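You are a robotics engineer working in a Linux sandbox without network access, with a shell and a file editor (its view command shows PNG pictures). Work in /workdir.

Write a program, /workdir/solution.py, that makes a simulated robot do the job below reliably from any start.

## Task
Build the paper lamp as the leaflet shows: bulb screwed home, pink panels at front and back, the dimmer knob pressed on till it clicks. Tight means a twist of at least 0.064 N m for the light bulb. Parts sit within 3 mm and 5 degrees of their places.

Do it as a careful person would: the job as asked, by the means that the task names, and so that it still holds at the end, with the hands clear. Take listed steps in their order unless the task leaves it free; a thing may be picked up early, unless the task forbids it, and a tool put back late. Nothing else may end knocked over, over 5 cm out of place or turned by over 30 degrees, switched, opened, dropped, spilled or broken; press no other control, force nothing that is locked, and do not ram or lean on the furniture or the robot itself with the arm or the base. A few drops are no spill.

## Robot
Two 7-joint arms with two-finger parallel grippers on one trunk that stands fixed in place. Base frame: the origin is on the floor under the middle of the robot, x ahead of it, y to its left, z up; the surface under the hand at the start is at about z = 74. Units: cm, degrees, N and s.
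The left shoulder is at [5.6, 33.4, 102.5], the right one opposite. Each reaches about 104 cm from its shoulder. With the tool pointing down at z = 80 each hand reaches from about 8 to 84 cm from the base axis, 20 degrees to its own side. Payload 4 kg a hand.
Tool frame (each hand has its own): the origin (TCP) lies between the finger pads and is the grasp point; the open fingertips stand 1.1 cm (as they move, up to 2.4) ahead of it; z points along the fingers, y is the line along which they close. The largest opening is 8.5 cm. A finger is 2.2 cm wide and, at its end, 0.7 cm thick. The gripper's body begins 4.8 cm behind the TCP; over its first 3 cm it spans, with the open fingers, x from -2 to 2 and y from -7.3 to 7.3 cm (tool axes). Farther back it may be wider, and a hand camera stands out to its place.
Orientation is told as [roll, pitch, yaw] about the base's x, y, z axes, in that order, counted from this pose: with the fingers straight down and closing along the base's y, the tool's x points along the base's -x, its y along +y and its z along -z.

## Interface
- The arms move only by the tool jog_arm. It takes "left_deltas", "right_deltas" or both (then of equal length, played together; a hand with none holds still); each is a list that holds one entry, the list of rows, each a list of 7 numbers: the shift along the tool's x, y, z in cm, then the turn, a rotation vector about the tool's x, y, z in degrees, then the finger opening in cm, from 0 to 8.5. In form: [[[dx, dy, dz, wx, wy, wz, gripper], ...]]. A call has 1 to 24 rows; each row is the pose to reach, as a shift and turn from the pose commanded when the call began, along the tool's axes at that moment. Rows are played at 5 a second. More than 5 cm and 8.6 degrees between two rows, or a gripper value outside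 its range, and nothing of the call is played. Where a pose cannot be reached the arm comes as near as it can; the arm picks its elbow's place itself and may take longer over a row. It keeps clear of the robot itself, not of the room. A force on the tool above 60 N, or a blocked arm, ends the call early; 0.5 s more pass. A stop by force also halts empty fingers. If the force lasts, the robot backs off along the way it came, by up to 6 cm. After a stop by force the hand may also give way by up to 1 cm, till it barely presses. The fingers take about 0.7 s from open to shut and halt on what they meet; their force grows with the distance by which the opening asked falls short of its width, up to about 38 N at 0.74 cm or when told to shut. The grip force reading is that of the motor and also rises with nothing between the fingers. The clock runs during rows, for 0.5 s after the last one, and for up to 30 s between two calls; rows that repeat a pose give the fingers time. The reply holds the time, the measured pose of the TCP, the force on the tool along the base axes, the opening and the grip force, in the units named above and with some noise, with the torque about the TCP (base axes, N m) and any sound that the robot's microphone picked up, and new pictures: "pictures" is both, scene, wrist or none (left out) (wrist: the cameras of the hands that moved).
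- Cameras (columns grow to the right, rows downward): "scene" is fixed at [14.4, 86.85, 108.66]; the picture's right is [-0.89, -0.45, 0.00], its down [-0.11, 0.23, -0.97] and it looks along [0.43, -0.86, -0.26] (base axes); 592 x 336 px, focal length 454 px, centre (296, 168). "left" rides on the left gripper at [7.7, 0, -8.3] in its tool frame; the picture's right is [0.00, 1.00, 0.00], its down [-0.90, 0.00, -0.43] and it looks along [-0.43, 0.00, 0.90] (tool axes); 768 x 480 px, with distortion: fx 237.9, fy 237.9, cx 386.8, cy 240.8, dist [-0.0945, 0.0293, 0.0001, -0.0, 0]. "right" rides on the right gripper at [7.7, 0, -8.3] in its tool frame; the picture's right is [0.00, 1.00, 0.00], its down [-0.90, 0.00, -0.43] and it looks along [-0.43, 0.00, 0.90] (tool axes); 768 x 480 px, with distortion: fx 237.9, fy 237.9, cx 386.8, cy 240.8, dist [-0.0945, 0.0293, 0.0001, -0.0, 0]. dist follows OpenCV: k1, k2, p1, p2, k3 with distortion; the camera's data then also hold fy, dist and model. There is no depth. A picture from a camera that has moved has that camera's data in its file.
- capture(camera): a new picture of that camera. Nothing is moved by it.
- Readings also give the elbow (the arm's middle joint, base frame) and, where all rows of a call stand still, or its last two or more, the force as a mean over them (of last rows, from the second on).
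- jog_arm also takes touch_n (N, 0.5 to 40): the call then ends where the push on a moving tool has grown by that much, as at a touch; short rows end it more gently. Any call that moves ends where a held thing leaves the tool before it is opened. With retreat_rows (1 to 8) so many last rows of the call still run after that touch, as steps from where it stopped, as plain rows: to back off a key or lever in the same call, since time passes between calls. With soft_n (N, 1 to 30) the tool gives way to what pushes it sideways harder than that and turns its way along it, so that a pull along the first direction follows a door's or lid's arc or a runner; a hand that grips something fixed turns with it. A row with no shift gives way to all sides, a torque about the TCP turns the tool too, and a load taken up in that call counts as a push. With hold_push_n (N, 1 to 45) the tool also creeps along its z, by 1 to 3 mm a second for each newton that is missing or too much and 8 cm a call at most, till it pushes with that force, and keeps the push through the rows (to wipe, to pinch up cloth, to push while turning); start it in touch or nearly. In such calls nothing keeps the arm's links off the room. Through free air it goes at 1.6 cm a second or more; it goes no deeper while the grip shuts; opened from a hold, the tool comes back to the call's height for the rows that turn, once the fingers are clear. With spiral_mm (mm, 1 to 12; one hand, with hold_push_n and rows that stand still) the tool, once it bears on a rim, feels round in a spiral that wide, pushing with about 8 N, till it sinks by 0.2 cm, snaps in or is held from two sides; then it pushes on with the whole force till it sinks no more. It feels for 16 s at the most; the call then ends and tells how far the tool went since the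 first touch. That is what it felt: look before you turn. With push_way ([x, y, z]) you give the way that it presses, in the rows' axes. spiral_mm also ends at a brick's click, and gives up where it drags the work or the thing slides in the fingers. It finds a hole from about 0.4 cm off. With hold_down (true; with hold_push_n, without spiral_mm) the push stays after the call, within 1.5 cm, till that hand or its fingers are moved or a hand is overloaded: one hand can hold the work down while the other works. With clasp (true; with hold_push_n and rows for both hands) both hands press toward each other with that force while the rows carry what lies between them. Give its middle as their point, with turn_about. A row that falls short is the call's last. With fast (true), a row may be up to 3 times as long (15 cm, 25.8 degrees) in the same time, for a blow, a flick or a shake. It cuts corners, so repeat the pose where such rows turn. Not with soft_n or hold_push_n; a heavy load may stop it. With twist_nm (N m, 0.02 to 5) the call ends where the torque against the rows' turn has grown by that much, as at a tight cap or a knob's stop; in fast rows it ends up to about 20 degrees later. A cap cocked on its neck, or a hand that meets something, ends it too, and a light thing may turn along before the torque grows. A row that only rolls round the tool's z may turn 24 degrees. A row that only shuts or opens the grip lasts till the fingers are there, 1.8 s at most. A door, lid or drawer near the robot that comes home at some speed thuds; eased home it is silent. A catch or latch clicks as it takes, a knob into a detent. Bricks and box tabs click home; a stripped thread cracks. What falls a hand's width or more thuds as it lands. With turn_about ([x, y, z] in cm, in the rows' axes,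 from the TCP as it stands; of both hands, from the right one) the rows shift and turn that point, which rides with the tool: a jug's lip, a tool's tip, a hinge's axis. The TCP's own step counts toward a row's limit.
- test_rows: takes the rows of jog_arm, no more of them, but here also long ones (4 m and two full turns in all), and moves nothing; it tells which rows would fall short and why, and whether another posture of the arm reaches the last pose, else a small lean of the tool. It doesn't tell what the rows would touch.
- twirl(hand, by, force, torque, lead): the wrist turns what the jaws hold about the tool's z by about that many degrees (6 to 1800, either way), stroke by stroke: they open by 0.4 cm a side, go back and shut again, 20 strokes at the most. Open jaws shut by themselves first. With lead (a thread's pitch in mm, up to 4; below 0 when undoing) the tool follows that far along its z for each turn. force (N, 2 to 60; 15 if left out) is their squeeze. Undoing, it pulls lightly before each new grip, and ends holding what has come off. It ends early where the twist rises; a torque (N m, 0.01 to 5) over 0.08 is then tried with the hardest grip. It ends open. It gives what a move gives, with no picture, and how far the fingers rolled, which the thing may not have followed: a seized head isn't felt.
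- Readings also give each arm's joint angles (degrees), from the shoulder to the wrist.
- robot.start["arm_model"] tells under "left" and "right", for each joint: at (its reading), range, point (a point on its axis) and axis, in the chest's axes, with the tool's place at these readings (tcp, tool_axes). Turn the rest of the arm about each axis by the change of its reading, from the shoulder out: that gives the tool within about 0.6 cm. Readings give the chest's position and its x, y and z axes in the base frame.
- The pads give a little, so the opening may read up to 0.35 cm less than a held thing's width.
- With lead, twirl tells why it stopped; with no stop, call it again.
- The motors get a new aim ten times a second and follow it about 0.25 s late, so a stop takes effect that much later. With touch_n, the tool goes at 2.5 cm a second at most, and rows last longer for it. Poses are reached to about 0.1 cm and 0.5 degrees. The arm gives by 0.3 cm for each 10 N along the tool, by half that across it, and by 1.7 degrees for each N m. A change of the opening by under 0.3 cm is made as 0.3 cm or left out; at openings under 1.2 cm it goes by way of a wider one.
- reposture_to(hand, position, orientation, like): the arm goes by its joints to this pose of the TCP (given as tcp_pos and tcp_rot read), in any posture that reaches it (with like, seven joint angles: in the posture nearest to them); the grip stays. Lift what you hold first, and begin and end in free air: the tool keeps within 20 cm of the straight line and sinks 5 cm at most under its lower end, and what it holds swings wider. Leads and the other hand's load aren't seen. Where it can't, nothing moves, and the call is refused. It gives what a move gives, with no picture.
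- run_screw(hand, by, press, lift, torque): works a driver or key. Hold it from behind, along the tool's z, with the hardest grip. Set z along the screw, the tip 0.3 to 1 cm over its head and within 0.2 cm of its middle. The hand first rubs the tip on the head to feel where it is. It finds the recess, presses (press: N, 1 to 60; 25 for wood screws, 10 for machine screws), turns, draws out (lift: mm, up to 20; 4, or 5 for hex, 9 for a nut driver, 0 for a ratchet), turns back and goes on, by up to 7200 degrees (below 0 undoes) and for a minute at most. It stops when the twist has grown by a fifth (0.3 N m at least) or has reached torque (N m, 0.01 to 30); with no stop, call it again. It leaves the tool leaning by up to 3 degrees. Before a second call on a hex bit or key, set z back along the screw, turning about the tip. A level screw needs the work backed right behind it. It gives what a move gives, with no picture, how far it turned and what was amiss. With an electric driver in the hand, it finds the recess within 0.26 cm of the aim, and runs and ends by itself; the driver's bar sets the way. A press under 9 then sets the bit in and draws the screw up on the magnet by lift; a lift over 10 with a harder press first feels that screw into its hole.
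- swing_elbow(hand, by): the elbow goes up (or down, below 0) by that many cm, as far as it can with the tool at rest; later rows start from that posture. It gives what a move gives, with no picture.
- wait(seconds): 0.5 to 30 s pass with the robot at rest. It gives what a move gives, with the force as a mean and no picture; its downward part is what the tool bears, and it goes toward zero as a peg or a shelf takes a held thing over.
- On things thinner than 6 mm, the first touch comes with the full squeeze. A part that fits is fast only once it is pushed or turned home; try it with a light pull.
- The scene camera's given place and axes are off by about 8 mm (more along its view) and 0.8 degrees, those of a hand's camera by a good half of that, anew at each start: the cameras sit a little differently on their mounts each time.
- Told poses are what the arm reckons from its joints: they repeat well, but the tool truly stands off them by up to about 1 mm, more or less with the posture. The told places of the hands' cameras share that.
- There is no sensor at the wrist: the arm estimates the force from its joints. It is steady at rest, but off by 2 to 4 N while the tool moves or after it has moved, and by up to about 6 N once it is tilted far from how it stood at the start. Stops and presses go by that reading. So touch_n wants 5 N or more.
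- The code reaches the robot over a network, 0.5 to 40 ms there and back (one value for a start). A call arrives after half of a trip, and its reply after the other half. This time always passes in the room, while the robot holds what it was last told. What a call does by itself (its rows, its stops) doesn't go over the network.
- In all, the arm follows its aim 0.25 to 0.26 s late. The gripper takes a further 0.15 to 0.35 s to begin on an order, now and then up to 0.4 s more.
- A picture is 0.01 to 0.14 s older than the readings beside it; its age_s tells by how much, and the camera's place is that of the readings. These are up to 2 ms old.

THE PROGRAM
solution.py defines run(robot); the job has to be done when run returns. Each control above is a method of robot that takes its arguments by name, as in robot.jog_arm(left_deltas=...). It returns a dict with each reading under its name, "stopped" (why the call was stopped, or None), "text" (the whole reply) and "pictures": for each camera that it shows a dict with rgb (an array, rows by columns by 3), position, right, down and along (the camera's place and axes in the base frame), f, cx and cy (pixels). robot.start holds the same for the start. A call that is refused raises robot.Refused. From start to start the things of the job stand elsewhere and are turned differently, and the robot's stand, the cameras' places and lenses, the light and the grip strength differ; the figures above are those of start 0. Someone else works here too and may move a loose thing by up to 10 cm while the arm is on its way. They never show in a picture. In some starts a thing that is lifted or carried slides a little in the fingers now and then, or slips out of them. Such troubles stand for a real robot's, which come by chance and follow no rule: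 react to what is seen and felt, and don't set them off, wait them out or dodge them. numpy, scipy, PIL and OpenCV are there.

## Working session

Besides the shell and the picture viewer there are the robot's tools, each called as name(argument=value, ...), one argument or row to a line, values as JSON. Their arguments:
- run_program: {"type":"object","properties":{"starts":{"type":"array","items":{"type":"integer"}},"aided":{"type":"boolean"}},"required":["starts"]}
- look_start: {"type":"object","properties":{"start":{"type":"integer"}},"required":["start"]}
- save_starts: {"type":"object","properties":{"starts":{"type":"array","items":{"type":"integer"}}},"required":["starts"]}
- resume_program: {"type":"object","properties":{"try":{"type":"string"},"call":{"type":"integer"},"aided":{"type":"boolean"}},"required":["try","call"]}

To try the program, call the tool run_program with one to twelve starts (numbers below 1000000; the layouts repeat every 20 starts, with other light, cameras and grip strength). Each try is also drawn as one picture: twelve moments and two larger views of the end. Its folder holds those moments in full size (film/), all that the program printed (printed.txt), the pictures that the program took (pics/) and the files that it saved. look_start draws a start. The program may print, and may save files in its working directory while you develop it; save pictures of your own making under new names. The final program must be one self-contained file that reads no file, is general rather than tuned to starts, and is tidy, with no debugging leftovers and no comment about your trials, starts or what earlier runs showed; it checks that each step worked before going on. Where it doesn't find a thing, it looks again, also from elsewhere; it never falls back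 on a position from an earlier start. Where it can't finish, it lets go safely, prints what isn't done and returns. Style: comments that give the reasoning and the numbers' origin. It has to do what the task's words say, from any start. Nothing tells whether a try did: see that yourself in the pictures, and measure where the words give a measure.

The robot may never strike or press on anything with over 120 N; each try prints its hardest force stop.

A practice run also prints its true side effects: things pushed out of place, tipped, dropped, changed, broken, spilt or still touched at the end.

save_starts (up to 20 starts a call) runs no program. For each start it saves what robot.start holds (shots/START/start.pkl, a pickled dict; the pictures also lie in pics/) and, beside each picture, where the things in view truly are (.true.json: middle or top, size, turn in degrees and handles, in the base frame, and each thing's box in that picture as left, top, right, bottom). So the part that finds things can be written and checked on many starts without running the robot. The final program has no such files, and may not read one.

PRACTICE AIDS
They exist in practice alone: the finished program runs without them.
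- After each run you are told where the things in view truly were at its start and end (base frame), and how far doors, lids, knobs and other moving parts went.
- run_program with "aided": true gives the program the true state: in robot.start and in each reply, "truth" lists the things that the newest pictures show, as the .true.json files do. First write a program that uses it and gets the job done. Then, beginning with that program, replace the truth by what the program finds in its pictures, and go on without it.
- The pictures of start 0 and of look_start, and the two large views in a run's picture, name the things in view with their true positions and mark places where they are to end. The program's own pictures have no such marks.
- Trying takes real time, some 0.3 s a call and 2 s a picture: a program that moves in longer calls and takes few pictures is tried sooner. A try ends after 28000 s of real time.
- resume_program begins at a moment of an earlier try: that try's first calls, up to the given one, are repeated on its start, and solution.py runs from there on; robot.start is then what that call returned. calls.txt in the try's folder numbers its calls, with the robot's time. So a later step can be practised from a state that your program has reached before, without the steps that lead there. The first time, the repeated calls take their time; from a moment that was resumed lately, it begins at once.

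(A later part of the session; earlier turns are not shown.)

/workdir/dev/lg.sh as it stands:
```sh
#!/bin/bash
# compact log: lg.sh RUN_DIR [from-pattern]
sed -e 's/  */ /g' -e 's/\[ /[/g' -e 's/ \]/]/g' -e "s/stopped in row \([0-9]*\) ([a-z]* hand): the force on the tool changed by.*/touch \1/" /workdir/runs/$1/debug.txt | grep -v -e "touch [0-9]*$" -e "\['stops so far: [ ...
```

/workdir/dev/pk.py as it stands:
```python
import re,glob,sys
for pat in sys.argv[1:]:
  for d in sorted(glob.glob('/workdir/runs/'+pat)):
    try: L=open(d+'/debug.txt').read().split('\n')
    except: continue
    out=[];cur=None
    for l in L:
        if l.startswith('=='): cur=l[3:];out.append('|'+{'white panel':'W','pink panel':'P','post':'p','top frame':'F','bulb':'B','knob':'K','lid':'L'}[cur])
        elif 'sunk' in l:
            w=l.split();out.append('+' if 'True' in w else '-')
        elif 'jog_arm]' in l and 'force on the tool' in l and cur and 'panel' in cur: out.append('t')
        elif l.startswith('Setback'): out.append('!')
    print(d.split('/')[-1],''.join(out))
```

run_program(
  starts=[152,154,145,146,149,153,159,142,143,147,150,151],
  aided=true,
)

```text
start 152: the program ran to its end; ended at 828 s after 616 calls; force stops 0; side effects: none; picture: runs/021_start152/film.png
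truly, at the start (base frame, cm): grooved post middle [64.3, 31.9, 83.2], turned -92.0 degrees; grooved post middle [64.1, 26.7, 83.2], turned -92.0 degrees; grooved post middle [63.9, 21.5, 83.2], turned -92.0 degrees; grooved post middle [63.7, 16.3, 83.2], turned -92.0 degrees; pink lamp panel middle [58.4, -25.0, 81.5], turned 16.0 degrees; white lamp panel middle [59.8, -29.8, 81.5], turned 16.0 degrees; pink lamp panel middle [61.0, -34.2, 81.5], turned 16.0 degrees; white lamp panel middle [62.4, -39.0, 81.5], turned 16.0 degrees; top frame middle [44.7, 14.2, 74.6], turned -96.0 degrees; lamp lid middle [44.0, 36.4, 75.6], turned -19.0 degrees; light bulb middle [59.5, 6.1, 75.4], turned -97.0 degrees; dimmer knob middle [32.9, -13.4, 74.8], turned -153.0 degrees; post holder middle [63.9, 21.4, 75.1], turned -92.0 degrees; lamp plinth middle [50.9, -5.0, 76.2], turned -90.0 degrees; panel holder middle [60.4, -32.0, 75.3], turned -74.0 degrees; beige kit box middle [86.9, 47.0, 77.5], turned -87.0 degrees
truly, at the end (base frame, cm): grooved post middle [48.1, 0.2, 83.6], turned -91.0 degrees; grooved post middle [47.9, -10.2, 83.6], turned 0.0 degrees; grooved post middle [58.5, 0.0, 83.6], turned -1.0 degrees; grooved post middle [58.3, -10.4, 83.6], turned -1.0 degrees; pink lamp panel middle [48.0, -5.0, 83.5], turned 89.0 degrees; white lamp panel middle [53.2, -10.2, 83.5], turned -1.0 degrees; top frame middle [53.2, -5.1, 91.2], turned -1.0 degrees; lamp lid middle [53.2, -5.1, 92.8], turned 179.0 degrees; dimmer knob middle [44.0, -5.0, 77.5], turned 118.0 degrees; panel holder middle [60.5, -32.1, 75.3], turned -72.0 degrees; post holder middle [63.9, 21.4, 75.1], turned -92.0 degrees; lamp plinth middle [51.2, -5.1, 76.2], turned -91.0 degrees
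The lamp is built.
calls 616 pictures 133 real 1362 cpu 86

start 154: the program ran to its end; ended at 937 s after 716 calls; force stops 0; side effects: none; picture: runs/021_start154/film.png
truly, at the start (base frame, cm): grooved post middle [70.5, 38.3, 83.2], turned -94.0 degrees; grooved post middle [70.1, 33.1, 83.2], turned -94.0 degrees; grooved post middle [69.7, 27.9, 83.2], turned -94.0 degrees; grooved post middle [69.4, 22.7, 83.2], turned -94.0 degrees; pink lamp panel middle [65.7, -24.1, 81.5], turned -16.0 degrees; white lamp panel middle [64.3, -28.9, 81.5], turned -16.0 degrees; pink lamp panel middle [63.1, -33.3, 81.5], turned -16.0 degrees; white lamp panel middle [61.7, -38.1, 81.5], turned -16.0 degrees; top frame middle [43.8, 17.3, 74.6], turned 101.0 degrees; lamp lid middle [55.0, 34.8, 75.6], turned 176.0 degrees; light bulb middle [56.3, 13.2, 75.4], turned -167.0 degrees; dimmer knob middle [44.5, -15.8, 74.8], turned -85.0 degrees; lamp plinth middle [55.9, 0.0, 76.2], turned -90.0 degrees; post holder middle [69.7, 27.8, 75.1], turned -94.0 degrees; panel holder middle [63.7, -31.1, 75.3], turned -106.0 degrees
truly, at the end (base frame, cm): grooved post middle [52.7, 5.2, 83.6], turned -90.0 degrees; grooved post middle [52.7, -5.2, 83.6], turned 0.0 degrees; grooved post middle [63.1, 5.2, 83.6], turned 0.0 degrees; grooved post middle [63.1, -5.2, 83.6], turned -1.0 degrees; pink lamp panel middle [52.7, -0.1, 83.5], turned 90.0 degrees; white lamp panel middle [57.9, -5.2, 83.5], turned 0.0 degrees; top frame middle [57.9, 0.0, 91.2], turned -180.0 degrees; lamp lid middle [57.9, 0.0, 92.7], turned -179.0 degrees; dimmer knob middle [48.7, 0.0, 77.5], turned -172.0 degrees; panel holder middle [63.6, -31.1, 75.3],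 turned -106.0 degrees; post holder middle [69.7, 27.8, 75.1], turned -94.0 degrees
Setback: the bulb slipped out of the fingers.
Setback: the knob is not where it was.
The lamp is built.
calls 716 pictures 155 real 1476 cpu 94

start 145: the program ran to its end; ended at 753 s after 567 calls; force stops 0; side effects: none; picture: runs/021_start145/film.png
truly, at the start (base frame, cm): grooved post middle [66.8, 27.1, 83.2], turned -94.0 degrees; grooved post middle [66.5, 21.9, 83.2], turned -94.0 degrees; grooved post middle [66.1, 16.8, 83.2], turned -94.0 degrees; grooved post middle [65.8, 11.6, 83.2], turned -94.0 degrees; pink lamp panel middle [53.8, -26.6, 81.5], turned 10.0 degrees; white lamp panel middle [54.7, -31.6, 81.5], turned 10.0 degrees; pink lamp panel middle [55.5, -36.1, 81.5], turned 10.0 degrees; white lamp panel middle [56.4, -41.0, 81.5], turned 10.0 degrees; top frame middle [43.7, 13.7, 74.6], turned -121.0 degrees; lamp lid middle [55.1, 38.9, 75.6], turned -112.0 degrees; light bulb middle [65.4, 6.0, 77.7], turned -94.0 degrees; dimmer knob middle [42.7, -24.1, 74.8], turned 112.0 degrees; lamp plinth middle [50.9, -10.0, 76.2], turned -90.0 degrees; lamp leaflet middle [77.6, -22.0, 87.3], turned -82.0 degrees; panel holder middle [55.1, -33.8, 75.3], turned -80.0 degrees; post holder middle [66.1, 16.7, 75.1], turned -94.0 degrees
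truly, at the end (base frame, cm): grooved post middle [47.7, -4.8, 83.6], turned -90.0 degrees; grooved post middle [47.7, -15.2, 83.6], turned 0.0 degrees; grooved post middle [58.1, -4.8, 83.6], turned 0.0 degrees; grooved post middle [58.1, -15.2, 83.6], turned 180.0 degrees; pink lamp panel middle [47.7, -10.0, 83.5], turned 90.0 degrees; white lamp panel middle [53.0, -15.2, 83.5], turned 0.0 degrees; top frame middle [52.9, -9.9, 91.2], turned -90.0 degrees; lamp lid middle [52.9, -10.0, 92.7], turned 90.0 degrees; dimmer knob middle [43.7, -10.0, 77.5], turned 25.0 degrees; panel holder middle [55.1, -33.9, 75.3], turned -80.0 degrees; lamp plinth middle [50.9, -10.0, 76.2], turned -90.0 degrees; lamp leaflet middle [77.6, -22.0, 87.3], turned -82.0 degrees; post holder middle [66.1, 16.7, 75.1], turned -94.0 degrees
The lamp is built.
calls 567 pictures 124 real 1215 cpu 59

start 146: the program ran to its end; ended at 750 s after 572 calls; force stops 0; side effects: none; picture: runs/021_start146/film.png
truly, at the start (base frame, cm): grooved post middle [58.2, 21.4, 83.2], turned -84.0 degrees; grooved post middle [58.8, 16.3, 83.2], turned -84.0 degrees; grooved post middle [59.3, 11.1, 83.2], turned -84.0 degrees; grooved post middle [59.9, 5.9, 83.2], turned -84.0 degrees; pink lamp panel middle [54.2, -30.6, 81.5], turned -4.0 degrees; white lamp panel middle [53.9, -35.6, 81.5], turned -4.0 degrees; pink lamp panel middle [53.6, -40.1, 81.5], turned -4.0 degrees; white lamp panel middle [53.3, -45.1, 81.5], turned -4.0 degrees; top frame middle [37.5, 3.0, 74.6], turned -168.0 degrees; lamp lid middle [46.1, 28.0, 75.6], turned 7.0 degrees; light bulb middle [60.2, -8.5, 75.4], turned 64.0 degrees; dimmer knob middle [31.6, -30.1, 74.8],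 turned 103.0 degrees; post holder middle [59.3, 11.0, 75.1], turned -84.0 degrees; lamp plinth middle [45.9, -15.0, 76.2], turned -90.0 degrees; panel holder middle [53.8, -37.8, 75.3], turned -94.0 degrees; lamp leaflet middle [77.1, -14.3, 87.3], turned -89.0 degrees
truly, at the end (base frame, cm): grooved post middle [42.8, -9.8, 83.6], turned -90.0 degrees; grooved post middle [42.7, -20.2, 83.6], turned -1.0 degrees; grooved post middle [53.1, -9.9, 83.6], turned -1.0 degrees; grooved post middle [53.1, -20.3, 83.6], turned 180.0 degrees; pink lamp panel middle [42.8, -15.0, 83.5], turned 90.0 degrees; white lamp panel middle [47.9, -20.2, 83.5], turned 0.0 degrees; top frame middle [47.9, -15.1, 91.2], turned 90.0 degrees; lamp lid middle [48.0, -15.1, 92.8], turned -90.0 degrees; dimmer knob middle [38.7, -15.0, 77.5], turned 13.0 degrees; panel holder middle [53.8, -37.9, 75.3], turned -94.0 degrees; lamp plinth middle [45.9, -15.1, 76.2], turned -90.0 degrees; post holder middle [59.3, 11.0, 75.1], turned -84.0 degrees; lamp leaflet middle [77.1, -14.3, 87.3], turned -89.0 degrees; beige kit box middle [81.9, 37.0, 77.5], turned -87.0 degrees
The lamp is built.
calls 572 pictures 128 real 1217 cpu 61

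start 149: the program ran to its end; ended at 836 s after 612 calls; force stops 0; side effects: none; picture: runs/021_start149/film.png
truly, at the start (base frame, cm): grooved post middle [62.6, 28.4, 83.2], turned -90.0 degrees; grooved post middle [62.6, 23.2, 83.2], turned -90.0 degrees; grooved post middle [62.5, 18.0, 83.2], turned -90.0 degrees; grooved post middle [62.5, 12.8, 83.2], turned -90.0 degrees; pink lamp panel middle [54.9, -17.6, 81.5], turned 7.0 degrees; white lamp panel middle [55.5, -22.6, 81.5], turned 7.0 degrees; pink lamp panel middle [56.1, -27.1, 81.5], turned 7.0 degrees; white lamp panel middle [56.7, -32.1, 81.5], turned 7.0 degrees; top frame middle [38.1, 17.3, 74.6], turned -108.0 degrees; lamp lid middle [30.2, 33.0, 75.6], turned -164.0 degrees; light bulb middle [51.2, 18.7, 75.4], turned 130.0 degrees; dimmer knob middle [36.9, -15.2, 74.8], turned -145.0 degrees; post holder middle [62.5, 17.9, 75.1], turned -90.0 degrees; lamp plinth middle [45.9, 0.0, 76.2], turned -90.0 degrees; panel holder middle [55.8, -24.9, 75.3], turned -83.0 degrees; lamp leaflet middle [79.9, -7.0, 87.3], turned -86.0 degrees
truly, at the end (base frame, cm): grooved post middle [42.7, 5.2, 83.6], turned -91.0 degrees; grooved post middle [42.7, -5.2, 83.6], turned 0.0 degrees; grooved post middle [53.2, 5.2, 83.6], turned -1.0 degrees; grooved post middle [53.1, -5.2, 83.6], turned -1.0 degrees; pink lamp panel middle [42.7, 0.0, 83.5], turned 90.0 degrees; white lamp panel middle [47.9, -5.2, 83.5], turned 0.0 degrees; top frame middle [47.9, 0.0, 91.2], turned -90.0 degrees; lamp lid middle [47.9, 0.0, 92.8], turned -1.0 degrees; dimmer knob middle [38.7, 0.0, 77.5], turned 125.0 degrees; panel holder middle [55.8, -25.0, 75.3], turned -82.0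 degrees; post holder middle [62.5, 17.9, 75.1], turned -90.0 degrees
The lamp is built.
calls 612 pictures 132 real 1378 cpu 85

start 153: the program ran to its end; ended at 715 s after 560 calls; force stops 0; side effects: none; picture: runs/021_start153/film.png
truly, at the start (base frame, cm): grooved post middle [63.6, 31.6, 83.2], turned -88.0 degrees; grooved post middle [63.8, 26.4, 83.2], turned -88.0 degrees; grooved post middle [64.0, 21.2, 83.2], turned -88.0 degrees; grooved post middle [64.1, 16.0, 83.2], turned -88.0 degrees; pink lamp panel middle [58.2, -26.6, 81.5], turned 27.0 degrees; white lamp panel middle [60.4, -31.0, 81.5], turned 27.0 degrees; pink lamp panel middle [62.5, -35.1, 81.5], turned 27.0 degrees; white lamp panel middle [64.8, -39.6, 81.5], turned 27.0 degrees; top frame middle [46.4, 21.1, 74.6], turned 116.0 degrees; lamp lid middle [49.5, 38.3, 75.6], turned -174.0 degrees; light bulb middle [51.7, 8.0, 75.4], turned -167.0 degrees; dimmer knob middle [39.5, -18.5, 74.8], turned -153.0 degrees; lamp plinth middle [50.9, -5.0, 76.2], turned -90.0 degrees; post holder middle [64.0, 21.1, 75.1], turned -88.0 degrees; panel holder middle [61.5, -33.1, 75.3], turned -63.0 degrees
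truly, at the end (base frame, cm): grooved post middle [47.6, 0.2, 83.6], turned -90.0 degrees; grooved post middle [47.7, -10.2, 83.6], turned 0.0 degrees; grooved post middle [58.0, 0.3, 83.6], turned -1.0 degrees; grooved post middle [58.1, -10.1, 83.6], turned 0.0 degrees; pink lamp panel middle [47.6, -5.0, 83.5], turned 90.0 degrees; white lamp panel middle [52.9, -10.1, 83.5], turned 1.0 degrees; top frame middle [52.9, -5.0, 91.2], turned -180.0 degrees; lamp lid middle [52.9, -5.0, 92.8], turned -180.0 degrees; dimmer knob middle [43.6, -5.0, 77.5], turned 119.0 degrees; panel holder middle [61.4, -33.0, 75.3], turned -63.0 degrees; post holder middle [63.9, 21.1, 75.1], turned -88.0 degrees; lamp plinth middle [50.8, -4.9, 76.2], turned -90.0 degrees
The lamp is built.
calls 560 pictures 124 real 1188 cpu 62

start 159: the program ran to its end; ended at 784 s after 621 calls; force stops 0; side effects: none; picture: runs/021_start159/film.png
truly, at the start (base frame, cm): grooved post middle [47.2, 34.6, 83.2], turned -65.0 degrees; grooved post middle [49.4, 29.9, 83.2], turned -65.0 degrees; grooved post middle [51.6, 25.1, 83.2], turned -65.0 degrees; grooved post middle [53.8, 20.4, 83.2], turned -65.0 degrees; pink lamp panel middle [57.5, -20.4, 81.5], turned -10.0 degrees; white lamp panel middle [56.7, -25.3, 81.5], turned -10.0 degrees; pink lamp panel middle [55.9, -29.8, 81.5], turned -10.0 degrees; white lamp panel middle [55.1, -34.7, 81.5], turned -10.0 degrees; top frame middle [33.0, 13.8, 74.6], turned -159.0 degrees; lamp lid middle [33.4, 36.8, 75.6], turned 29.0 degrees; light bulb middle [61.5, 1.7, 75.4], turned 129.0 degrees; dimmer knob middle [37.8, -22.5, 74.8], turned -147.0 degrees; post holder middle [51.6, 25.1, 75.1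], turned -65.0 degrees; lamp plinth middle [45.9, -5.0, 76.2], turned -90.0 degrees; panel holder middle [56.3, -27.6, 75.3], turned -100.0 degrees; lamp leaflet middle [79.4, -11.4, 87.3], turned -96.0 degrees
truly, at the end (base frame, cm): grooved post middle [42.7, 0.2, 83.6], turned 0.0 degrees; grooved post middle [42.8, -10.3, 83.6], turned -1.0 degrees; grooved post middle [53.1, 0.2, 83.6], turned 0.0 degrees; grooved post middle [53.2, -10.2, 83.6], turned -1.0 degrees; pink lamp panel middle [42.8, -5.0, 83.5], turned 90.0 degrees; white lamp panel middle [48.0, -10.3, 83.5], turned 0.0 degrees; top frame middle [47.9, -5.1, 91.2], turned -90.0 degrees; lamp lid middle [47.9, -5.1, 92.7], turned -180.0 degrees; dimmer knob middle [38.7, -5.1, 77.5], turned 127.0 degrees; post holder middle [51.6, 25.1, 75.1], turned -65.0 degrees; panel holder middle [56.2, -27.7, 75.3], turned -99.0 degrees; lamp plinth middle [45.9, -5.0, 76.2], turned -90.0 degrees
The lamp is built.
calls 621 pictures 136 real 1286 cpu 66

start 142: the program ran to its end; ended at 748 s after 581 calls; force stops 0; side effects: none; picture: runs/021_start142/film.png
truly, at the start (base frame, cm): grooved post middle [60.0, 27.7, 83.2], turned -91.0 degrees; grooved post middle [59.9, 22.5, 83.2], turned -91.0 degrees; grooved post middle [59.8, 17.3, 83.2], turned -91.0 degrees; grooved post middle [59.7, 12.1, 83.2], turned -91.0 degrees; pink lamp panel middle [58.9, -21.0, 81.5], turned -1.0 degrees; white lamp panel middle [58.8, -26.0, 81.5], turned -1.0 degrees; pink lamp panel middle [58.7, -30.6, 81.5], turned -1.0 degrees; white lamp panel middle [58.6, -35.6, 81.5], turned -1.0 degrees; top frame middle [35.7, 15.5, 74.6], turned -75.0 degrees; lamp lid middle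 [42.8, 30.1, 75.6], turned 4.0 degrees; light bulb middle [51.6, 7.5, 75.4], turned -38.0 degrees; dimmer knob middle [33.9, -19.2, 74.8], turned -95.0 degrees; post holder middle [59.8, 17.2, 75.1], turned -91.0 degrees; lamp plinth middle [45.9, -5.0, 76.2], turned -90.0 degrees; panel holder middle [58.7, -28.3, 75.3], turned -91.0 degrees; lamp leaflet middle [77.9, -2.3, 87.3], turned -91.0 degrees
truly, at the end (base frame, cm): grooved post middle [42.8, 0.1, 83.6], turned -90.0 degrees; grooved post middle [42.7, -10.3, 83.6], turned 0.0 degrees; grooved post middle [53.2, 0.1, 83.6], turned 0.0 degrees; grooved post middle [53.2, -10.3, 83.6], turned 0.0 degrees; pink lamp panel middle [42.7, -5.1, 83.5], turned 90.0 degrees; white lamp panel middle [48.0, -10.2, 83.5], turned 0.0 degrees; top frame middle [47.9, -5.1, 91.2], turned 0.0 degrees; lamp lid middle [47.9, -5.1, 92.8], turned 180.0 degrees; dimmer knob middle [38.7, -5.1, 77.5], turned 176.0 degrees; panel holder middle [58.7, -28.5, 75.3], turned -91.0 degrees; post holder middle [59.8, 17.2, 75.1], turned -91.0 degrees; lamp plinth middle [45.9, -5.1, 76.2], turned -90.0 degrees
The lamp is built.
calls 581 pictures 124 real 1226 cpu 64

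start 143: the program ran to its end; ended at 798 s after 609 calls; force stops 0; side effects: none; picture: runs/021_start143/film.png
truly, at the start (base frame, cm): grooved post middle [67.1, 26.2, 83.2], turned -88.0 degrees; grooved post middle [67.2, 21.0, 83.2], turned -88.0 degrees; grooved post middle [67.4, 15.8, 83.2], turned -88.0 degrees; grooved post middle [67.6, 10.6, 83.2], turned -88.0 degrees; pink lamp panel middle [65.1, -31.8, 81.5], turned -24.0 degrees; white lamp panel middle [63.1, -36.3, 81.5], turned -24.0 degrees; pink lamp panel middle [61.2, -40.5, 81.5], turned -24.0 degrees; white lamp panel middle [59.2, -45.1, 81.5], turned -24.0 degrees; top frame middle [40.2, 11.0, 74.6], turned 5.0 degrees; lamp lid middle [54.4, 29.5, 75.6], turned -153.0 degrees; light bulb middle [67.8, 5.0, 77.7], turned -88.0 degrees; dimmer knob middle [38.6, -26.6, 74.8], turned -23.0 degrees; lamp plinth middle [50.9, -10.0, 76.2], turned -90.0 degrees; panel holder middle [62.1, -38.4, 75.3], turned -114.0 degrees; lamp leaflet middle [85.1, -0.2, 87.3], turned -95.0 degrees; post holder middle [67.4, 15.7, 75.1], turned -88.0 degrees
truly, at the end (base frame, cm): grooved post middle [47.9, -4.7, 83.6], turned -92.0 degrees; grooved post middle [47.6, -15.1, 83.6], turned -1.0 degrees; grooved post middle [58.3, -5.0, 83.6], turned -2.0 degrees; grooved post middle [57.9, -15.4, 83.6], turned 178.0 degrees; pink lamp panel middle [47.7, -9.9, 83.5], turned 89.0 degrees; white lamp panel middle [52.8, -15.3, 83.5], turned -2.0 degrees; top frame middle [52.9, -10.1, 91.2], turned -2.0 degrees; lamp lid middle [52.9, -10.0, 92.7], turned -92.0 degrees; dimmer knob middle [43.7, -9.8, 77.5], turned -69.0 degrees; panel holder middle [62.2, -38.4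, 75.3], turned -114.0 degrees; lamp plinth middle [50.9, -10.0, 76.2], turned -92.0 degrees; post holder middle [67.4, 15.7, 75.1], turned -88.0 degrees
The lamp is built.
calls 609 pictures 134 real 1381 cpu 75

start 147: the program ran to its end; ended at 584 s after 458 calls; force stops 0; side effects: none; picture: runs/021_start147/film.png
truly, at the start (base frame, cm): grooved post middle [60.6, 33.0, 83.2], turned -89.0 degrees; grooved post middle [60.7, 27.8, 83.2], turned -89.0 degrees; grooved post middle [60.7, 22.6, 83.2], turned -89.0 degrees; grooved post middle [60.8, 17.4, 83.2], turned -89.0 degrees; pink lamp panel middle [50.3, -24.1, 81.5], turned 15.0 degrees; white lamp panel middle [51.6, -28.9, 81.5], turned 15.0 degrees; pink lamp panel middle [52.9, -33.3, 81.5], turned 15.0 degrees; white lamp panel middle [54.2, -38.1, 81.5], turned 15.0 degrees; top frame middle [40.5, 20.9, 74.6], turned 168.0 degrees; lamp lid middle [40.5, 40.4, 75.6], turned 10.0 degrees; light bulb middle [51.9, 20.3, 75.4], turned -145.0 degrees; dimmer knob middle [39.9, -19.6, 74.8], turned -92.0 degrees; lamp plinth middle [50.9, 0.0, 76.2], turned -90.0 degrees; post holder middle [60.7, 22.5, 75.1], turned -89.0 degrees; panel holder middle [52.2, -31.1, 75.3], turned -75.0 degrees; lamp leaflet middle [83.8, -3.4, 87.3], turned -91.0 degrees
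truly, at the end (base frame, cm): grooved post middle [47.7, 5.2, 83.6], turned -90.0 degrees; grooved post middle [47.7, -5.2, 83.6], turned -180.0 degrees; grooved post middle [58.1, 5.2, 83.6], turned 179.0 degrees; grooved post middle [58.1, -5.2, 83.6], turned 180.0 degrees; pink lamp panel middle [50.3, -24.1, 81.5], turned 15.0 degrees; white lamp panel middle [51.6, -28.9, 81.5], turned 15.0 degrees; pink lamp panel middle [52.9, -33.3, 81.5], turned 15.0 degrees; white lamp panel middle [54.2, -38.1, 81.5], turned 15.0 degrees; top frame middle [40.5, 20.9, 74.6], turned 168.0 degrees; lamp lid middle [40.5, 40.4, 75.6], turned 10.0 degrees; light bulb middle [52.9, 0.0, 79.9], turned 180.0 degrees; dimmer knob middle [43.7, 0.0, 77.5], turned -94.0 degrees; lamp plinth middle [50.9, 0.0, 76.2], turned -90.0 degrees; panel holder middle [52.2, -31.1, 75.3], turned -75.0 degrees; post holder middle [60.7, 22.5, 75.1], turned -89.0 degrees; lamp leaflet middle [83.8, -3.4, 87.3], turned -91.0 degrees
   short: left hand would fall short: row 8, 9 (row 8: joint 6, 7 at its end (1 is at the shoulder); short by 2.0 cm and 4.0 degrees; another posture of the arm reaches the last pose)
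calls 458 pictures 82 real 872 cpu 72

start 150: the program ran to its end; ended at 799 s after 621 calls; force stops 0; side effects: none; picture: runs/021_start150/film.png
truly, at the start (base frame, cm): grooved post middle [67.0, 26.4, 83.2], turned -87.0 degrees; grooved post middle [67.2, 21.2, 83.2], turned -87.0 degrees; grooved post middle [67.4, 16.0, 83.2], turned -87.0 degrees; grooved post middle [67.7, 10.8, 83.2], turned -87.0 degrees; pink lamp panel middle [59.5, -23.9, 81.5], turned -10.0 degrees; white lamp panel middle [58.6, -28.8, 81.5], turned -10.0 degrees; pink lamp panel middle [57.8, -33.3, 81.5], turned -10.0 degrees; white lamp panel middle [57.0, -38.2, 81.5], turned -10.0 degrees; top frame middle [37.4, 17.7, 74.6], turned -175.0 degrees; lamp lid middle [43.1, 33.6, 75.6], turned 80.0 degrees; light bulb middle [55.8, 15.9, 75.4], turned 85.0 degrees; dimmer knob middle [45.1, -12.8, 74.8], turned 49.0 degrees; post holder middle [67.4, 15.9, 75.1], turned -87.0 degrees; lamp plinth middle [50.9, 0.0, 76.2], turned -90.0 degrees; panel holder middle [58.2, -31.1, 75.3], turned -100.0 degrees; beige kit box middle [86.9, 52.0, 77.5], turned -87.0 degrees
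truly, at the end (base frame, cm): grooved post middle [47.7, 5.2, 83.6], turned -90.0 degrees; grooved post middle [47.7, -5.2, 83.6], turned 0.0 degrees; grooved post middle [58.1, 5.2, 83.6], turned 0.0 degrees; grooved post middle [58.1, -5.2, 83.6], turned 0.0 degrees; pink lamp panel middle [47.6, 0.0, 83.5], turned 90.0 degrees; white lamp panel middle [53.0, 5.2, 83.5], turned 0.0 degrees; top frame middle [52.9, -0.1, 91.2], turned -90.0 degrees; lamp lid middle [52.9, -0.1, 92.8], turned -90.0 degrees; dimmer knob middle [43.7, 0.0, 77.5], turned 6.0 degrees; panel holder middle [58.2, -31.1, 75.3], turned -100.0 degrees; post holder middle [67.4, 15.9, 75.1], turned -87.0 degrees
Setback: the pink panel slipped out of the fingers.
The lamp is built.
calls 621 pictures 132 real 1295 cpu 64

start 151: the program ran to its end; ended at 849 s after 609 calls; force stops 0; side effects: none; picture: runs/021_start151/film.png
truly, at the start (base frame, cm): grooved post middle [67.7, 31.3, 83.2], turned -80.0 degrees; grooved post middle [68.6, 26.2, 83.2], turned -80.0 degrees; grooved post middle [69.5, 21.1, 83.2], turned -80.0 degrees; grooved post middle [70.4, 15.9, 83.2], turned -80.0 degrees; pink lamp panel middle [64.9, -23.0, 81.5], turned 7.0 degrees; white lamp panel middle [65.5, -27.9, 81.5], turned 7.0 degrees; pink lamp panel middle [66.1, -32.5, 81.5], turned 7.0 degrees; white lamp panel middle [66.8, -37.4, 81.5], turned 7.0 degrees; top frame middle [49.1, 9.9, 74.6], turned 100.0 degrees; lamp lid middle [44.8, 24.6, 75.6], turned -6.0 degrees; light bulb middle [69.7, 3.4, 75.4], turned -168.0 degrees; dimmer knob middle [43.7, -21.4, 74.8], turned -168.0 degrees; lamp plinth middle [55.9, -10.0, 76.2], turned -90.0 degrees; panel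 holder middle [65.8, -30.2, 75.3], turned -83.0 degrees; post holder middle [69.5, 21.0, 75.1], turned -80.0 degrees; lamp leaflet middle [89.9, -15.1, 87.3], turned -89.0 degrees
truly, at the end (base frame, cm): grooved post middle [52.7, -4.8, 83.6], turned -91.0 degrees; grooved post middle [52.7, -15.2, 83.6], turned 0.0 degrees; grooved post middle [63.1, -4.8, 83.6], turned 0.0 degrees; grooved post middle [63.1, -15.2, 83.6], turned 1.0 degrees; pink lamp panel middle [52.7, -10.1, 83.5], turned 90.0 degrees; white lamp panel middle [57.9, -15.2, 83.5], turned 0.0 degrees; top frame middle [57.9, -10.0, 91.2], turned 90.0 degrees; lamp lid middle [57.9, -10.0, 92.8], turned -90.0 degrees; dimmer knob middle [48.7, -10.0, 77.5], turned 147.0 degrees; panel holder middle [65.8, -30.2, 75.3], turned -83.0 degrees; post holder middle [69.5, 21.0, 75.1], turned -80.0 degrees; lamp plinth middle [55.9, -10.0, 76.2], turned -90.0 degrees
The lamp is built.
calls 609 pictures 131 real 1367 cpu 79
```

```bash
cd /workdir && python3 dev/pk.py '021*'; W=260 dev/lg.sh 021_start147 | awk '/== white panel/{f=1} f' | head -30; W=260 dev/lg.sh 021_start147 | tail -8; W=200 dev/lg.sh 021_start147 | grep -e '^ look' -e '^==' -e posture -e plan | tail -24
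```

```text
021_start142 |B+|K+|p+|p+|p+|p+|W+|Wt+|Pt+|Pt+|F+|L+
021_start143 |B+|K+|p+|p+|p+|p+|Wt+|Wt+|P+|Pt+|F----+|L+
021_start145 |B+|K+|p+|p+|p+|p+|W+|Wt+|P+|Pt+|F+|L+
021_start146 |B+|K+|p+|p+|p-+|p+|Wt+|Wt+|P+|Pt+|F+|L+
021_start147 |B+|K+|p+|p+|p+|p+|W
021_start149 |B+|K+|p+|p+|p+|p+|Wt+|Wt+|P+|Pt+|F+|L+
021_start150 |B+|K+|p+|p+|p+|p+|W+|Wt+|P+|P!tt+|F+|L+
021_start151 |B+|K+|p+|p+|p+|p+|Wt+|Wt+|P+|Pt+|F+|L+
021_start152 |B-+|K+|p+|p+|p+|p+|Wt+|W+|P+|Pt+|F+|L+
021_start153 |B+|K+|p+|p+|p+|p+|Wt+|W+|P+|Pt+|F+|L+
021_start154 |B!-+|K!+|p+|p+|p+|p+|Wt+|Wt+|Ptt+|Pt+|F+|L+
021_start159 |B+|K+|p+|p+|p-+|p+|Wt+|Wt-t+|Pt+|Pt+|F+|L+
== white panel
 short: left hand would fall short: row 8, 9 (row 8: joint 6, 7 at its end (1 is at the shoulder); short by 2.0 cm and 4.0 degrees; another posture of the arm reaches the last pose)
 short: left hand would fall short: row 8, 9 (row 8: joint 6, 7 at its end (1 is at the shoulder); short by 2.0 cm and 4.0 degrees; another posture of the arm reaches the last pose)
 short: left hand would fall short: row 8, 9 (row 8: joint 6, 7 at its end (1 is at the shoulder); short by 2.0 cm and 4.0 degrees; another posture of the arm reaches the last pose)
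 short: left hand would fall short: row 8, 9 (row 8: joint 6, 7 at its end (1 is at the shoulder); short by 2.0 cm and 4.0 degrees; another posture of the arm reaches the last pose)
 short: left hand would fall short: row 8, 9 (row 8: joint 6, 7 at its end (1 is at the shoulder); short by 2.0 cm and 4.0 degrees; another posture of the arm reaches the last pose)
 plan NONE 5
 short: left hand would fall short: row 8, 9 (row 8: joint 6, 7 at its end (1 is at the shoulder); short by 2.0 cm and 4.0 degrees; another posture of the arm reaches the last pose)
 short: left hand would fall short: row 8, 9 (row 8: joint 6, 7 at its end (1 is at the shoulder); short by 2.0 cm and 4.0 degrees; another posture of the arm reaches the last pose)
 short: left hand would fall short: row 8, 9 (row 8: joint 6, 7 at its end (1 is at the shoulder); short by 2.0 cm and 4.0 degrees; another posture of the arm reaches the last pose)
 short: left hand would fall short: row 8, 9 (row 8: joint 6, 7 at its end (1 is at the shoulder); short by 2.0 cm and 4.0 degrees; another posture of the arm reaches the last pose)
 short: left hand would fall short: row 8, 9 (row 8: joint 6, 7 at its end (1 is at the shoulder); short by 2.0 cm and 4.0 degrees; another posture of the arm reaches the last pose)
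 plan NONE 5
 short: left hand would fall short: row 8, 9 (row 8: joint 6, 7 at its end (1 is at the shoulder); short by 2.0 cm and 4.0 degrees; another posture of the arm reaches the last pose)
 short: left hand would fall short: row 8, 9 (row 8: joint 6, 7 at its end (1 is at the shoulder); short by 2.0 cm and 4.0 degrees; another posture of the arm reaches the last pose)
 short: left hand would fall short: row 8, 9 (row 8: joint 6, 7 at its end (1 is at the shoulder); short by 2.0 cm and 4.0 degrees; another posture of the arm reaches the last pose)
 short: left hand would fall short: row 8, 9 (row 8: joint 6, 7 at its end (1 is at the shoulder); short by 2.0 cm and 4.0 degrees; another posture of the arm reaches the last pose)
 short: left hand would fall short: row 8, 9 (row 8: joint 6, 7 at its end (1 is at the shoulder); short by 2.0 cm and 4.0 degrees; another posture of the arm reaches the last pose)
 plan NONE 5
 short: left hand would fall short: row 8, 9 (row 8: joint 6, 7 at its end (1 is at the shoulder); short by 2.0 cm and 4.0 degrees; another posture of the arm reaches the last pose)
 short: left hand would fall short: row 8, 9 (row 8: joint 6, 7 at its end (1 is at the shoulder); short by 2.0 cm and 4.0 degrees; another posture of the arm reaches the last pose)
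 short: left hand would fall short: row 8, 9 (row 8: joint 6, 7 at its end (1 is at the shoulder); short by 2.0 cm and 4.0 degrees; another posture of the arm reaches the last pose)
 short: left hand would fall short: row 8, 9 (row 8: joint 6, 7 at its end (1 is at the shoulder); short by 2.0 cm and 4.0 degrees; another posture of the arm reaches the last pose)
 short: left hand would fall short: row 8, 9 (row 8: joint 6, 7 at its end (1 is at the shoulder); short by 2.0 cm and 4.0 degrees; another posture of the arm reaches the last pose)
 plan NONE 5
 short: left hand would fall short: row 8, 9 (row 8: joint 6, 7 at its end (1 is at the shoulder); short by 2.0 cm and 4.0 degrees; another posture of the arm reaches the last pose)
 short: left hand would fall short: row 8, 9 (row 8: joint 6, 7 at its end (1 is at the shoulder); short by 2.0 cm and 4.0 degrees; another posture of the arm reaches the last pose)
 short: left hand would fall short: row 8, 9 (row 8: joint 6, 7 at its end (1 is at the shoulder); short by 2.0 cm and 4.0 degrees; another posture of the arm reaches the last pose)
 short: left hand would fall short: row 8, 9 (row 8: joint 6, 7 at its end (1 is at the shoulder); short by 2.0 cm and 4.0 degrees; another posture of the arm reaches the last pose)
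 short: left hand would fall short: row 8, 9 (row 8: joint 6, 7 at its end (1 is at the shoulder); short by 2.0 cm and 4.0 degrees; another posture of the arm reaches the last pose)
 short: left hand would fall short: row 8, 9 (row 8: joint 6, 7 at its end (1 is at the shoulder); short by 2.0 cm and 4.0 degrees; another posture of the arm reaches the last pose)
 short: left hand would fall short: row 8, 9 (row 8: joint 6, 7 at its end (1 is at the shoulder); short by 2.0 cm and 4.0 degrees; another posture of the arm reaches the last pose)
 short: left hand would fall short: row 8, 9 (row 8: joint 6, 7 at its end (1 is at the shoulder); short by 2.0 cm and 4.0 degrees; another posture of the arm reaches the last pose)
 plan NONE 5
Stopped: neither hand has a clear way with the white panel. Not done: white panels, pink panels, top frame, lid.
 short: left hand would fall short: row 8, 9 (row 8: joint 6, 7 at its end (1 is at the shoulder); short by 2.0 cm and 4.0 degrees; another posture of the arm reaches the last pose)
 short: left hand would fall short: row 8, 9 (row 8: joint 6, 7 at its end (1 is at the shoulder); short by 2.0 cm and 4.0 degrees; another posture of the arm reaches the last pose)
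calls 458 pictures 82 real 872 cpu 72
 short: left hand would fall short: row 8, 9 (row 8: joint 6, 7 at its end (1 is at the shoulder); short by 2.0 cm and 4.0 degrees; another posture of the arm reaches the last pose)
 short: left hand would fall short: row 8, 9 (row 8: joint 6, 7 at its end (1 is at the shoulder); short by 2.0 cm and 4.0 degrees; another posture of the arm reaches the last pose)
 short: left hand would fall short: row 8, 9 (row 8: joint 6, 7 at its end (1 is at the shoulder); short by 2.0 cm and 4.0 degrees; another posture of the arm reaches the last pose)
 plan NONE 5
 short: left hand would fall short: row 8, 9 (row 8: joint 6, 7 at its end (1 is at the shoulder); short by 2.0 cm and 4.0 degrees; another posture of the arm reaches the last pose)
 short: left hand would fall short: row 8, 9 (row 8: joint 6, 7 at its end (1 is at the shoulder); short by 2.0 cm and 4.0 degrees; another posture of the arm reaches the last pose)
 short: left hand would fall short: row 8, 9 (row 8: joint 6, 7 at its end (1 is at the shoulder); short by 2.0 cm and 4.0 degrees; another posture of the arm reaches the last pose)
 short: left hand would fall short: row 8, 9 (row 8: joint 6, 7 at its end (1 is at the shoulder); short by 2.0 cm and 4.0 degrees; another posture of the arm reaches the last pose)
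 short: left hand would fall short: row 8, 9 (row 8: joint 6, 7 at its end (1 is at the shoulder); short by 2.0 cm and 4.0 degrees; another posture of the arm reaches the last pose)
 plan NONE 5
 short: left hand would fall short: row 8, 9 (row 8: joint 6, 7 at its end (1 is at the shoulder); short by 2.0 cm and 4.0 degrees; another posture of the arm reaches the last pose)
 short: left hand would fall short: row 8, 9 (row 8: joint 6, 7 at its end (1 is at the shoulder); short by 2.0 cm and 4.0 degrees; another posture of the arm reaches the last pose)
 short: left hand would fall short: row 8, 9 (row 8: joint 6, 7 at its end (1 is at the shoulder); short by 2.0 cm and 4.0 degrees; another posture of the arm reaches the last pose)
 short: left hand would fall short: row 8, 9 (row 8: joint 6, 7 at its end (1 is at the shoulder); short by 2.0 cm and 4.0 degrees; another posture of the arm reaches the last pose)
 short: left hand would fall short: row 8, 9 (row 8: joint 6, 7 at its end (1 is at the shoulder); short by 2.0 cm and 4.0 degrees; another posture of the arm reaches the last pose)
 plan NONE 5
 short: left hand would fall short: row 8, 9 (row 8: joint 6, 7 at its end (1 is at the shoulder); short by 2.0 cm and 4.0 degrees; another posture of the arm reaches the last pose)
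 short: left hand would fall short: row 8, 9 (row 8: joint 6, 7 at its end (1 is at the shoulder); short by 2.0 cm and 4.0 degrees; another posture of the arm reaches the last pose)
 short: left hand would fall short: row 8, 9 (row 8: joint 6, 7 at its end (1 is at the shoulder); short by 2.0 cm and 4.0 degrees; another posture of the arm reaches the last pose)
 short: left hand would fall short: row 8, 9 (row 8: joint 6, 7 at its end (1 is at the shoulder); short by 2.0 cm and 4.0 degrees; another posture of the arm reaches the last pose)
 short: left hand would fall short: row 8, 9 (row 8: joint 6, 7 at its end (1 is at the shoulder); short by 2.0 cm and 4.0 degrees; another posture of the arm reaches the last pose)
 plan NONE 5
 short: left hand would fall short: row 8, 9 (row 8: joint 6, 7 at its end (1 is at the shoulder); short by 2.0 cm and 4.0 degrees; another posture of the arm reaches the last pose)
 short: left hand would fall short: row 8, 9 (row 8: joint 6, 7 at its end (1 is at the shoulder); short by 2.0 cm and 4.0 degrees; another posture of the arm reaches the last pose)
```

View /workdir/runs/021_start147/film.png

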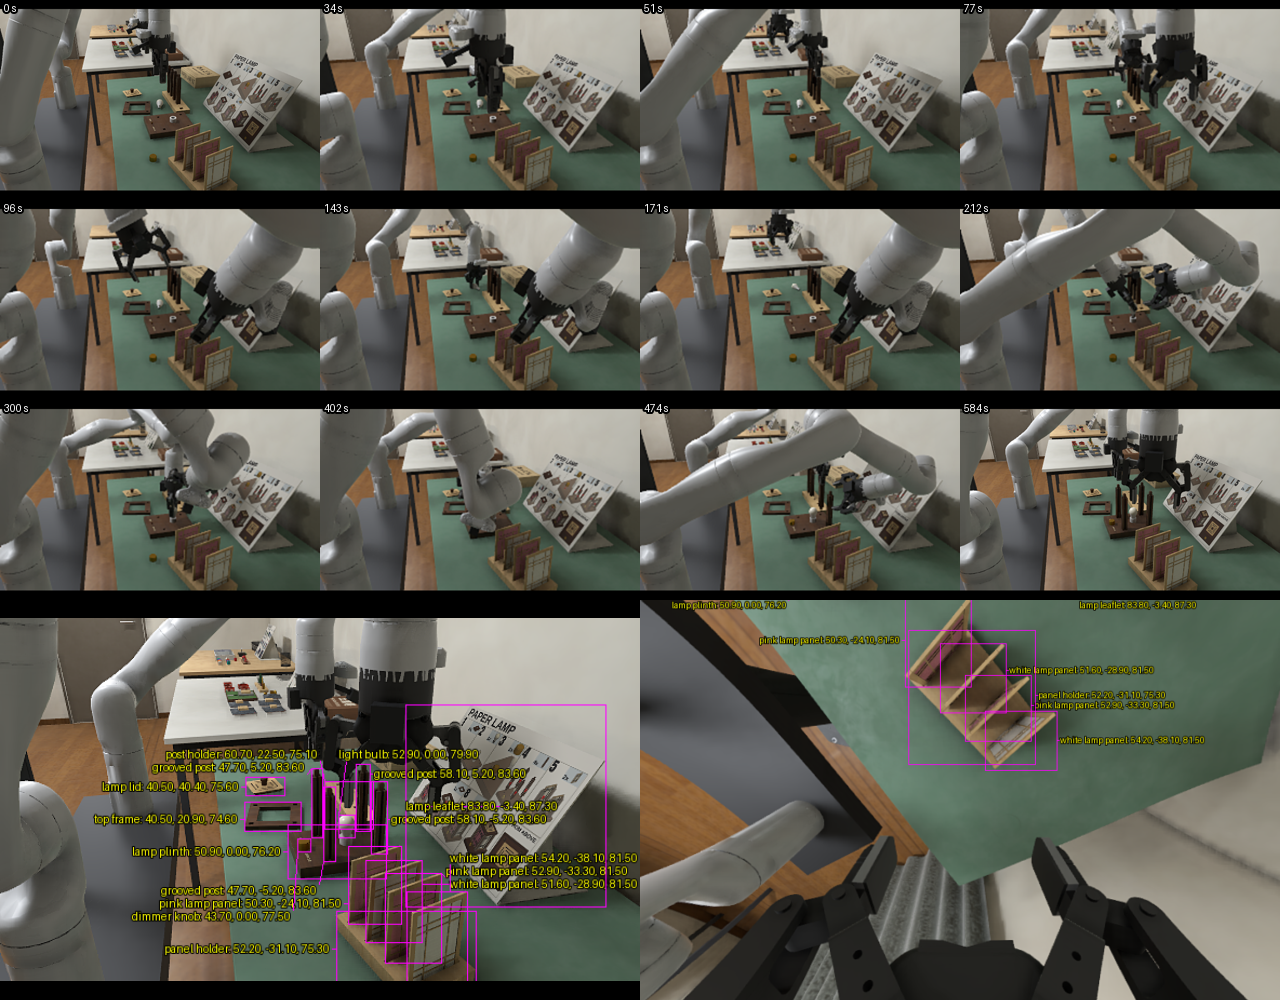

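```bash
cd /workdir && W=200 dev/lg.sh 021_start147 | grep -v short | grep -e '^ look' -e '^==' -e posture -e plan | tail -32 | head -26; echo; W=200 dev/lg.sh 021_start143 | awk '/== top/{f=1} f' | head -50
```

```text
 look 61 right call 330 t 472.3 [58.6 -9.3 91.7 53.7 31.2 -180.1] q [-6 66 -17 51 -38 95 2] [91. -4.] elbow 119
 look 62 left call 333 t 476.2 [58. 5.2 91.9 -0.1 -0.2 179.8] q [2 60 -69 64 -126 -86 121] [76. -47.] elbow 124
 look 63 right call 334 t 476.2 [58.6 -9.4 91.8 53.7 31. -180.1] q [-6 66 -17 51 -38 95 2] [91. -4.] elbow 120
 look 64 left call 344 t 488.8 [58. 5.2 96.6 0. 0.2 179.3] q [4 57 -70 58 -128 -92 124] [83. -44.] elbow 126
 look 65 right call 345 t 488.8 [58.6 -9.4 91.8 53.7 31. -180.1] q [-6 66 -17 51 -38 95 2] [91. -4.] elbow 120
== post
 plan left [60.7 27.76 89.49 0.04 0.19 270.21] [47.62 -5.17 89.85 0.11 -0.06 179.72] grasp [0. 0. 13.3 -180. 0. 0.]
 look 66 left call 355 t 496.8 [60.7 27.8 96.6 -0.1 -0. 270.3] q [-20 47 -56 69 -142 -82 58] [78. -116.] elbow 131
 look 67 left call 358 t 499.5 [60.6 27.8 92.9 0.5 0. 270.2] q [-20 49 -55 73 -140 -78 56] [73. -118.] elbow 130
 look 68 left call 370 t 517.0 [47.6 -5.1 94. -0.1 0.1 179.8] q [14 57 -71 68 -128 -87 105] [76. -62.] elbow 126
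 look 69 right call 371 t 517.0 [47. -23.5 98.7 61. -11.1 -300.3] q [-25 31 2 113 -62 77 -55] [53. -75.] elbow 139
 look 70 left call 379 t 524.5 [47.9 -5.1 91.9 0. 0.5 179.9] q [14 58 -70 69 -127 -85 105] [74. -62.] elbow 125
 look 71 right call 380 t 524.5 [47. -23.5 98.7 61. -11. -300.1] q [-25 31 2 113 -62 77 -55] [53. -75.] elbow 139
 look 72 left call 388 t 535.5 [47.8 -5.2 96.9 -0. 0.5 180.3] q [15 55 -71 64 -129 -91 106] [81. -61.] elbow 127
 look 73 right call 389 t 535.5 [47. -23.5 98.7 61. -11. -300.1] q [-25 31 2 113 -62 77 -55] [53. -75.] elbow 139
== post
 plan left [60.66 33. 89.5 0.06 0.11 180.23] [47.74 5.24 89.86 0.08 -0.06 179.73] grasp [0. 0. 13.3 -180. 0. 0.]
 look 74 left call 394 t 539.5 [60.8 33. 96.4 -0.1 0.3 180.2] q [-30 57 -77 69 -126 -91 144] [78. -20.] elbow 126
 look 75 left call 397 t 542.3 [60.7 33. 93. -0.2 -0.1 180.2] q [-32 58 -76 74 -124 -87 143] [73. -22.] elbow 125
 look 76 left call 408 t 556.0 [47.7 5.2 93.9 -0.3 -0.2 179.7] q [-2 52 -74 83 -130 -82 108] [70. -58.] elbow 129
 look 77 right call 409 t 556.0 [48.2 -9.4 91.9 53.8 31. -180.1] q [-11 54 -20 81 -38 81 13] [75. 4.] elbow 127
 look 78 left call 414 t 561.5 [47.6 5.1 91.9 0.1 -0.7 179.9] q [-2 53 -73 86 -128 -79 106] [67. -60.] elbow 128
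 look 79 right call 415 t 561.5 [48.2 -9.4 91.9 53.8 31.1 -180.2] q [-11 54 -20 81 -38 81 13] [75. 4.] elbow 127
 look 80 left call 421 t 570.8 [47.6 5.1 97. 0.1 -0.3 179.5] q [-2 50 -75 80 -132 -85 109] [75. -57.] elbow 130
 look 81 right call 422 t 570.8 [48.2 -9.4 91.9 53.8 31. -180.1] q [-11 54 -20 81 -38 81 13] [75. 4.] elbow 127
== white panel

== top frame
 plan right [40.96 5.69 76.45 -0.02 -0.02 -174.42] [52.73 -15.33 93.09 -0.07 0.15 -181.96] grasp [-0. -5.3 2.6 -180. 0. 0.]
 look 108 right call 488 t 667.0 [41. 5.6 83.5 -0.2 0.4 -174.6] q [52 41 8 88 -7 52 -36] [59. -70.] elbow 134
 near 0.55 [-0.11 0.01 0.06 0.02 0.08 -0.72]
 look 109 right call 491 t 670.0 [40.8 5.7 80. -0.2 -0.3 -175.1] q [53 44 8 90 -7 46 -37] [55. -73.] elbow 133
 near 0.65 [0.02 0.02 -0.01 0. 0.07 0.05]
 look 110 right call 502 t 684.6 [52.8 -15.3 97.2 0.1 0.3 -181.8] q [28 30 12 82 -6 70 -17] [75. -45.] elbow 139
 look 111 left call 503 t 684.6 [48.4 5.8 104.7 -60.8 10.8 180.1] q [-2 32 -4 95 -60 79 26] [60. 10.] elbow 138
 lamp 0.39 0.39 [52.74 -9.62 76.26 -0.11 0.09 0.07]
 gauge 0.61 [0.05 0.07 -0.18 -0.45 -0.49 -0.] off [0.16 -0.47 4.48 -0.22 0.71 -1.87]
 look 112 right call 507 t 690.1 [52.8 -14.8 94.8 0.1 -0.4 -179.8] q [28 30 11 84 -6 65 -16] [71. -45.] elbow 139
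 look 113 left call 508 t 690.1 [48.4 5.9 104.7 -60.8 10.7 180.] q [-2 32 -4 95 -60 79 26] [60. 10.] elbow 138
 lamp 0.44 0.48 [52.76 -9.58 76.26 -0.04 0.15 0.55]
 gauge 0.34 [-0.01 -0.03 0.07 0.17 0.16 -0.01] off [-0.01 -0.01 2.04 -0.14 -0.22 -0.34]
 peck [0.04 0.01 2.09 -0.04 0.08 -0.34] [0.5, -1.6, 0.1]
 sunk False 1.93 [0.4, -2.3, 1.7]
 look 114 right call 515 t 697.5 [52.8 -14.8 95.2 0.1 -0.1 -179.7] q [28 30 11 84 -6 66 -16] [72. -45.] elbow 139
 look 115 left call 516 t 697.5 [48.4 5.9 104.7 -60.8 10.7 180.] q [-2 32 -4 95 -60 79 26] [60. 10.] elbow 138
 lamp 0.45 0.54 [52.72 -9.59 76.21 -0.07 0.23 0.4]
 gauge 0.42 [-0.01 -0.02 0. -0.13 0.21 0.12] off [0.06 -0.01 2.5 -0.24 -0.22 -0.22]
 peck [0.02 0. 2.47 -0.44 -0.22 -0.22] [2.2, -0.2, 1.1]
 sunk False 1.96 [1.2, -3.0, 2.0]
 look 116 right call 528 t 712.5 [52.8 -14.8 95.2 -0.1 -0.1 -179.7] q [28 30 11 83 -6 67 -16] [72. -45.] elbow 139
 look 117 left call 529 t 712.5 [46.1 0.7 107.7 -11.9 -32.8 59.7] q [38 8 -11 102 27 41 55] [58. 31.] elbow 144
 lamp 0.44 0.55 [52.76 -9.59 76.17 -0.13 0.15 0.64]
 gauge 0.35 [-0.02 0.03 0.05 0.45 -0.17 0.09] off [-0.02 -0.03 2.55 0.06 0.04 -0.54]
 peck [0.08 -0.02 2.51 0.06 0.04 -0.04] [-0.4, 1.4, 0.3]
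 sunk False 1.99 [0.8, 0.8, 1.3]
 look 118 right call 534 t 718.7 [53. -14.8 95.3 -0.1 -0.1 -179.2] q [28 31 11 83 -6 67 -15] [72. -44.] elbow 139
 look 119 left call 535 t 718.7 [46.1 0.7 107.7 -12. -32.8 59.8] q [38 8 -11 102 27 41 55] [58. 30.] elbow 144
 lamp 0.40 0.55 [52.68 -9.54 76.11 -0.1 0.16 0.69]
 gauge 0.37 [0.03 0.01 -0.01 0.1 -0.23 -0.08] off [0.2 -0.07 2.66 0.13 0.26 -0.01]
 look 120 right call 543 t 725.2 [52.7 -14.8 94.8 -0.2 -0.8 -179.2] q [28 30 11 85 -6 65 -16] [71. -45.] elbow 139
 look 121 left call 544 t 725.2 [46.1 0.7 107.7 -12. -32.8 59.8] q [38 8 -11 102 27 41 55] [58. 30.] elbow 144
 lamp 0.41 0.52 [52.82 -9.61 76.11 -0.01 0.06 0.59]
 gauge 0.50 [0.09 -0.36 0.51 0.97 -1.31 -1.43] off [-0.27 0.43 1.71 0.9 0.98 1.53]
 peck [-0.01 0.09 2.14 -0.11 -0.11 0.2] [-0.7, 0.8, 0.3]
 sunk False 1.32 [-0.6, -1.0, 2.2]
 look 122 right call 549 t 732.1 [52.8 -15. 95.3 -1.2 -1.7 -180.6] q [29 30 12 85 -4 65 -18] [71. -48.] elbow 139
 look 123 left call 550 t 732.1 [46.1 0.7 107.7 -12. -32.8 59.8] q [38 8 -11 102 27 41 55] [58. 30.] elbow 144
 lamp 0.35 0.55 [52.8 -9.6 76.12 -0.01 -0.04 0.12]
 gauge 0.50 [-0.11 -0.01 0.02 0.6 1.06 0.18] off [0. 0.19 2.17 0.48 -0.89 0.43]
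 peck [0.03 -0.11 2.21 -0.01 -0.18 -0.08] [1.2, 0.6, 0.7]
 sunk True 0.02 [0.3, 1.0, 3.9]
 look 124 right call 560 t 744.8 [52.7 -15.1 99.9 -1.4 -0.8 -181.2] q [29 28 12 79 -4 74 -19] [79. -46.] elbow 140
 look 125 left call 561 t 744.8 [46.1 0.7 107.7 -12. -32.8 59.8] q [38 8 -11 102 27 41 55] [58. 30.] elbow 144
 lamp 0.53 0.54 [52.9 -9.98 76.32 -0.06 -0.25 -2.02]
 check 0.59 [0.03 -0.08 0.06 0.83 0.77 -0.05]
== lid
 plan left [54.61 29.32 77.61 -0. -0. 117.67] [52.82 -9.95 94.63 -0.07 -0.24 177.98] grasp [0. -0. 3.1 -180. 0. 0.]
```

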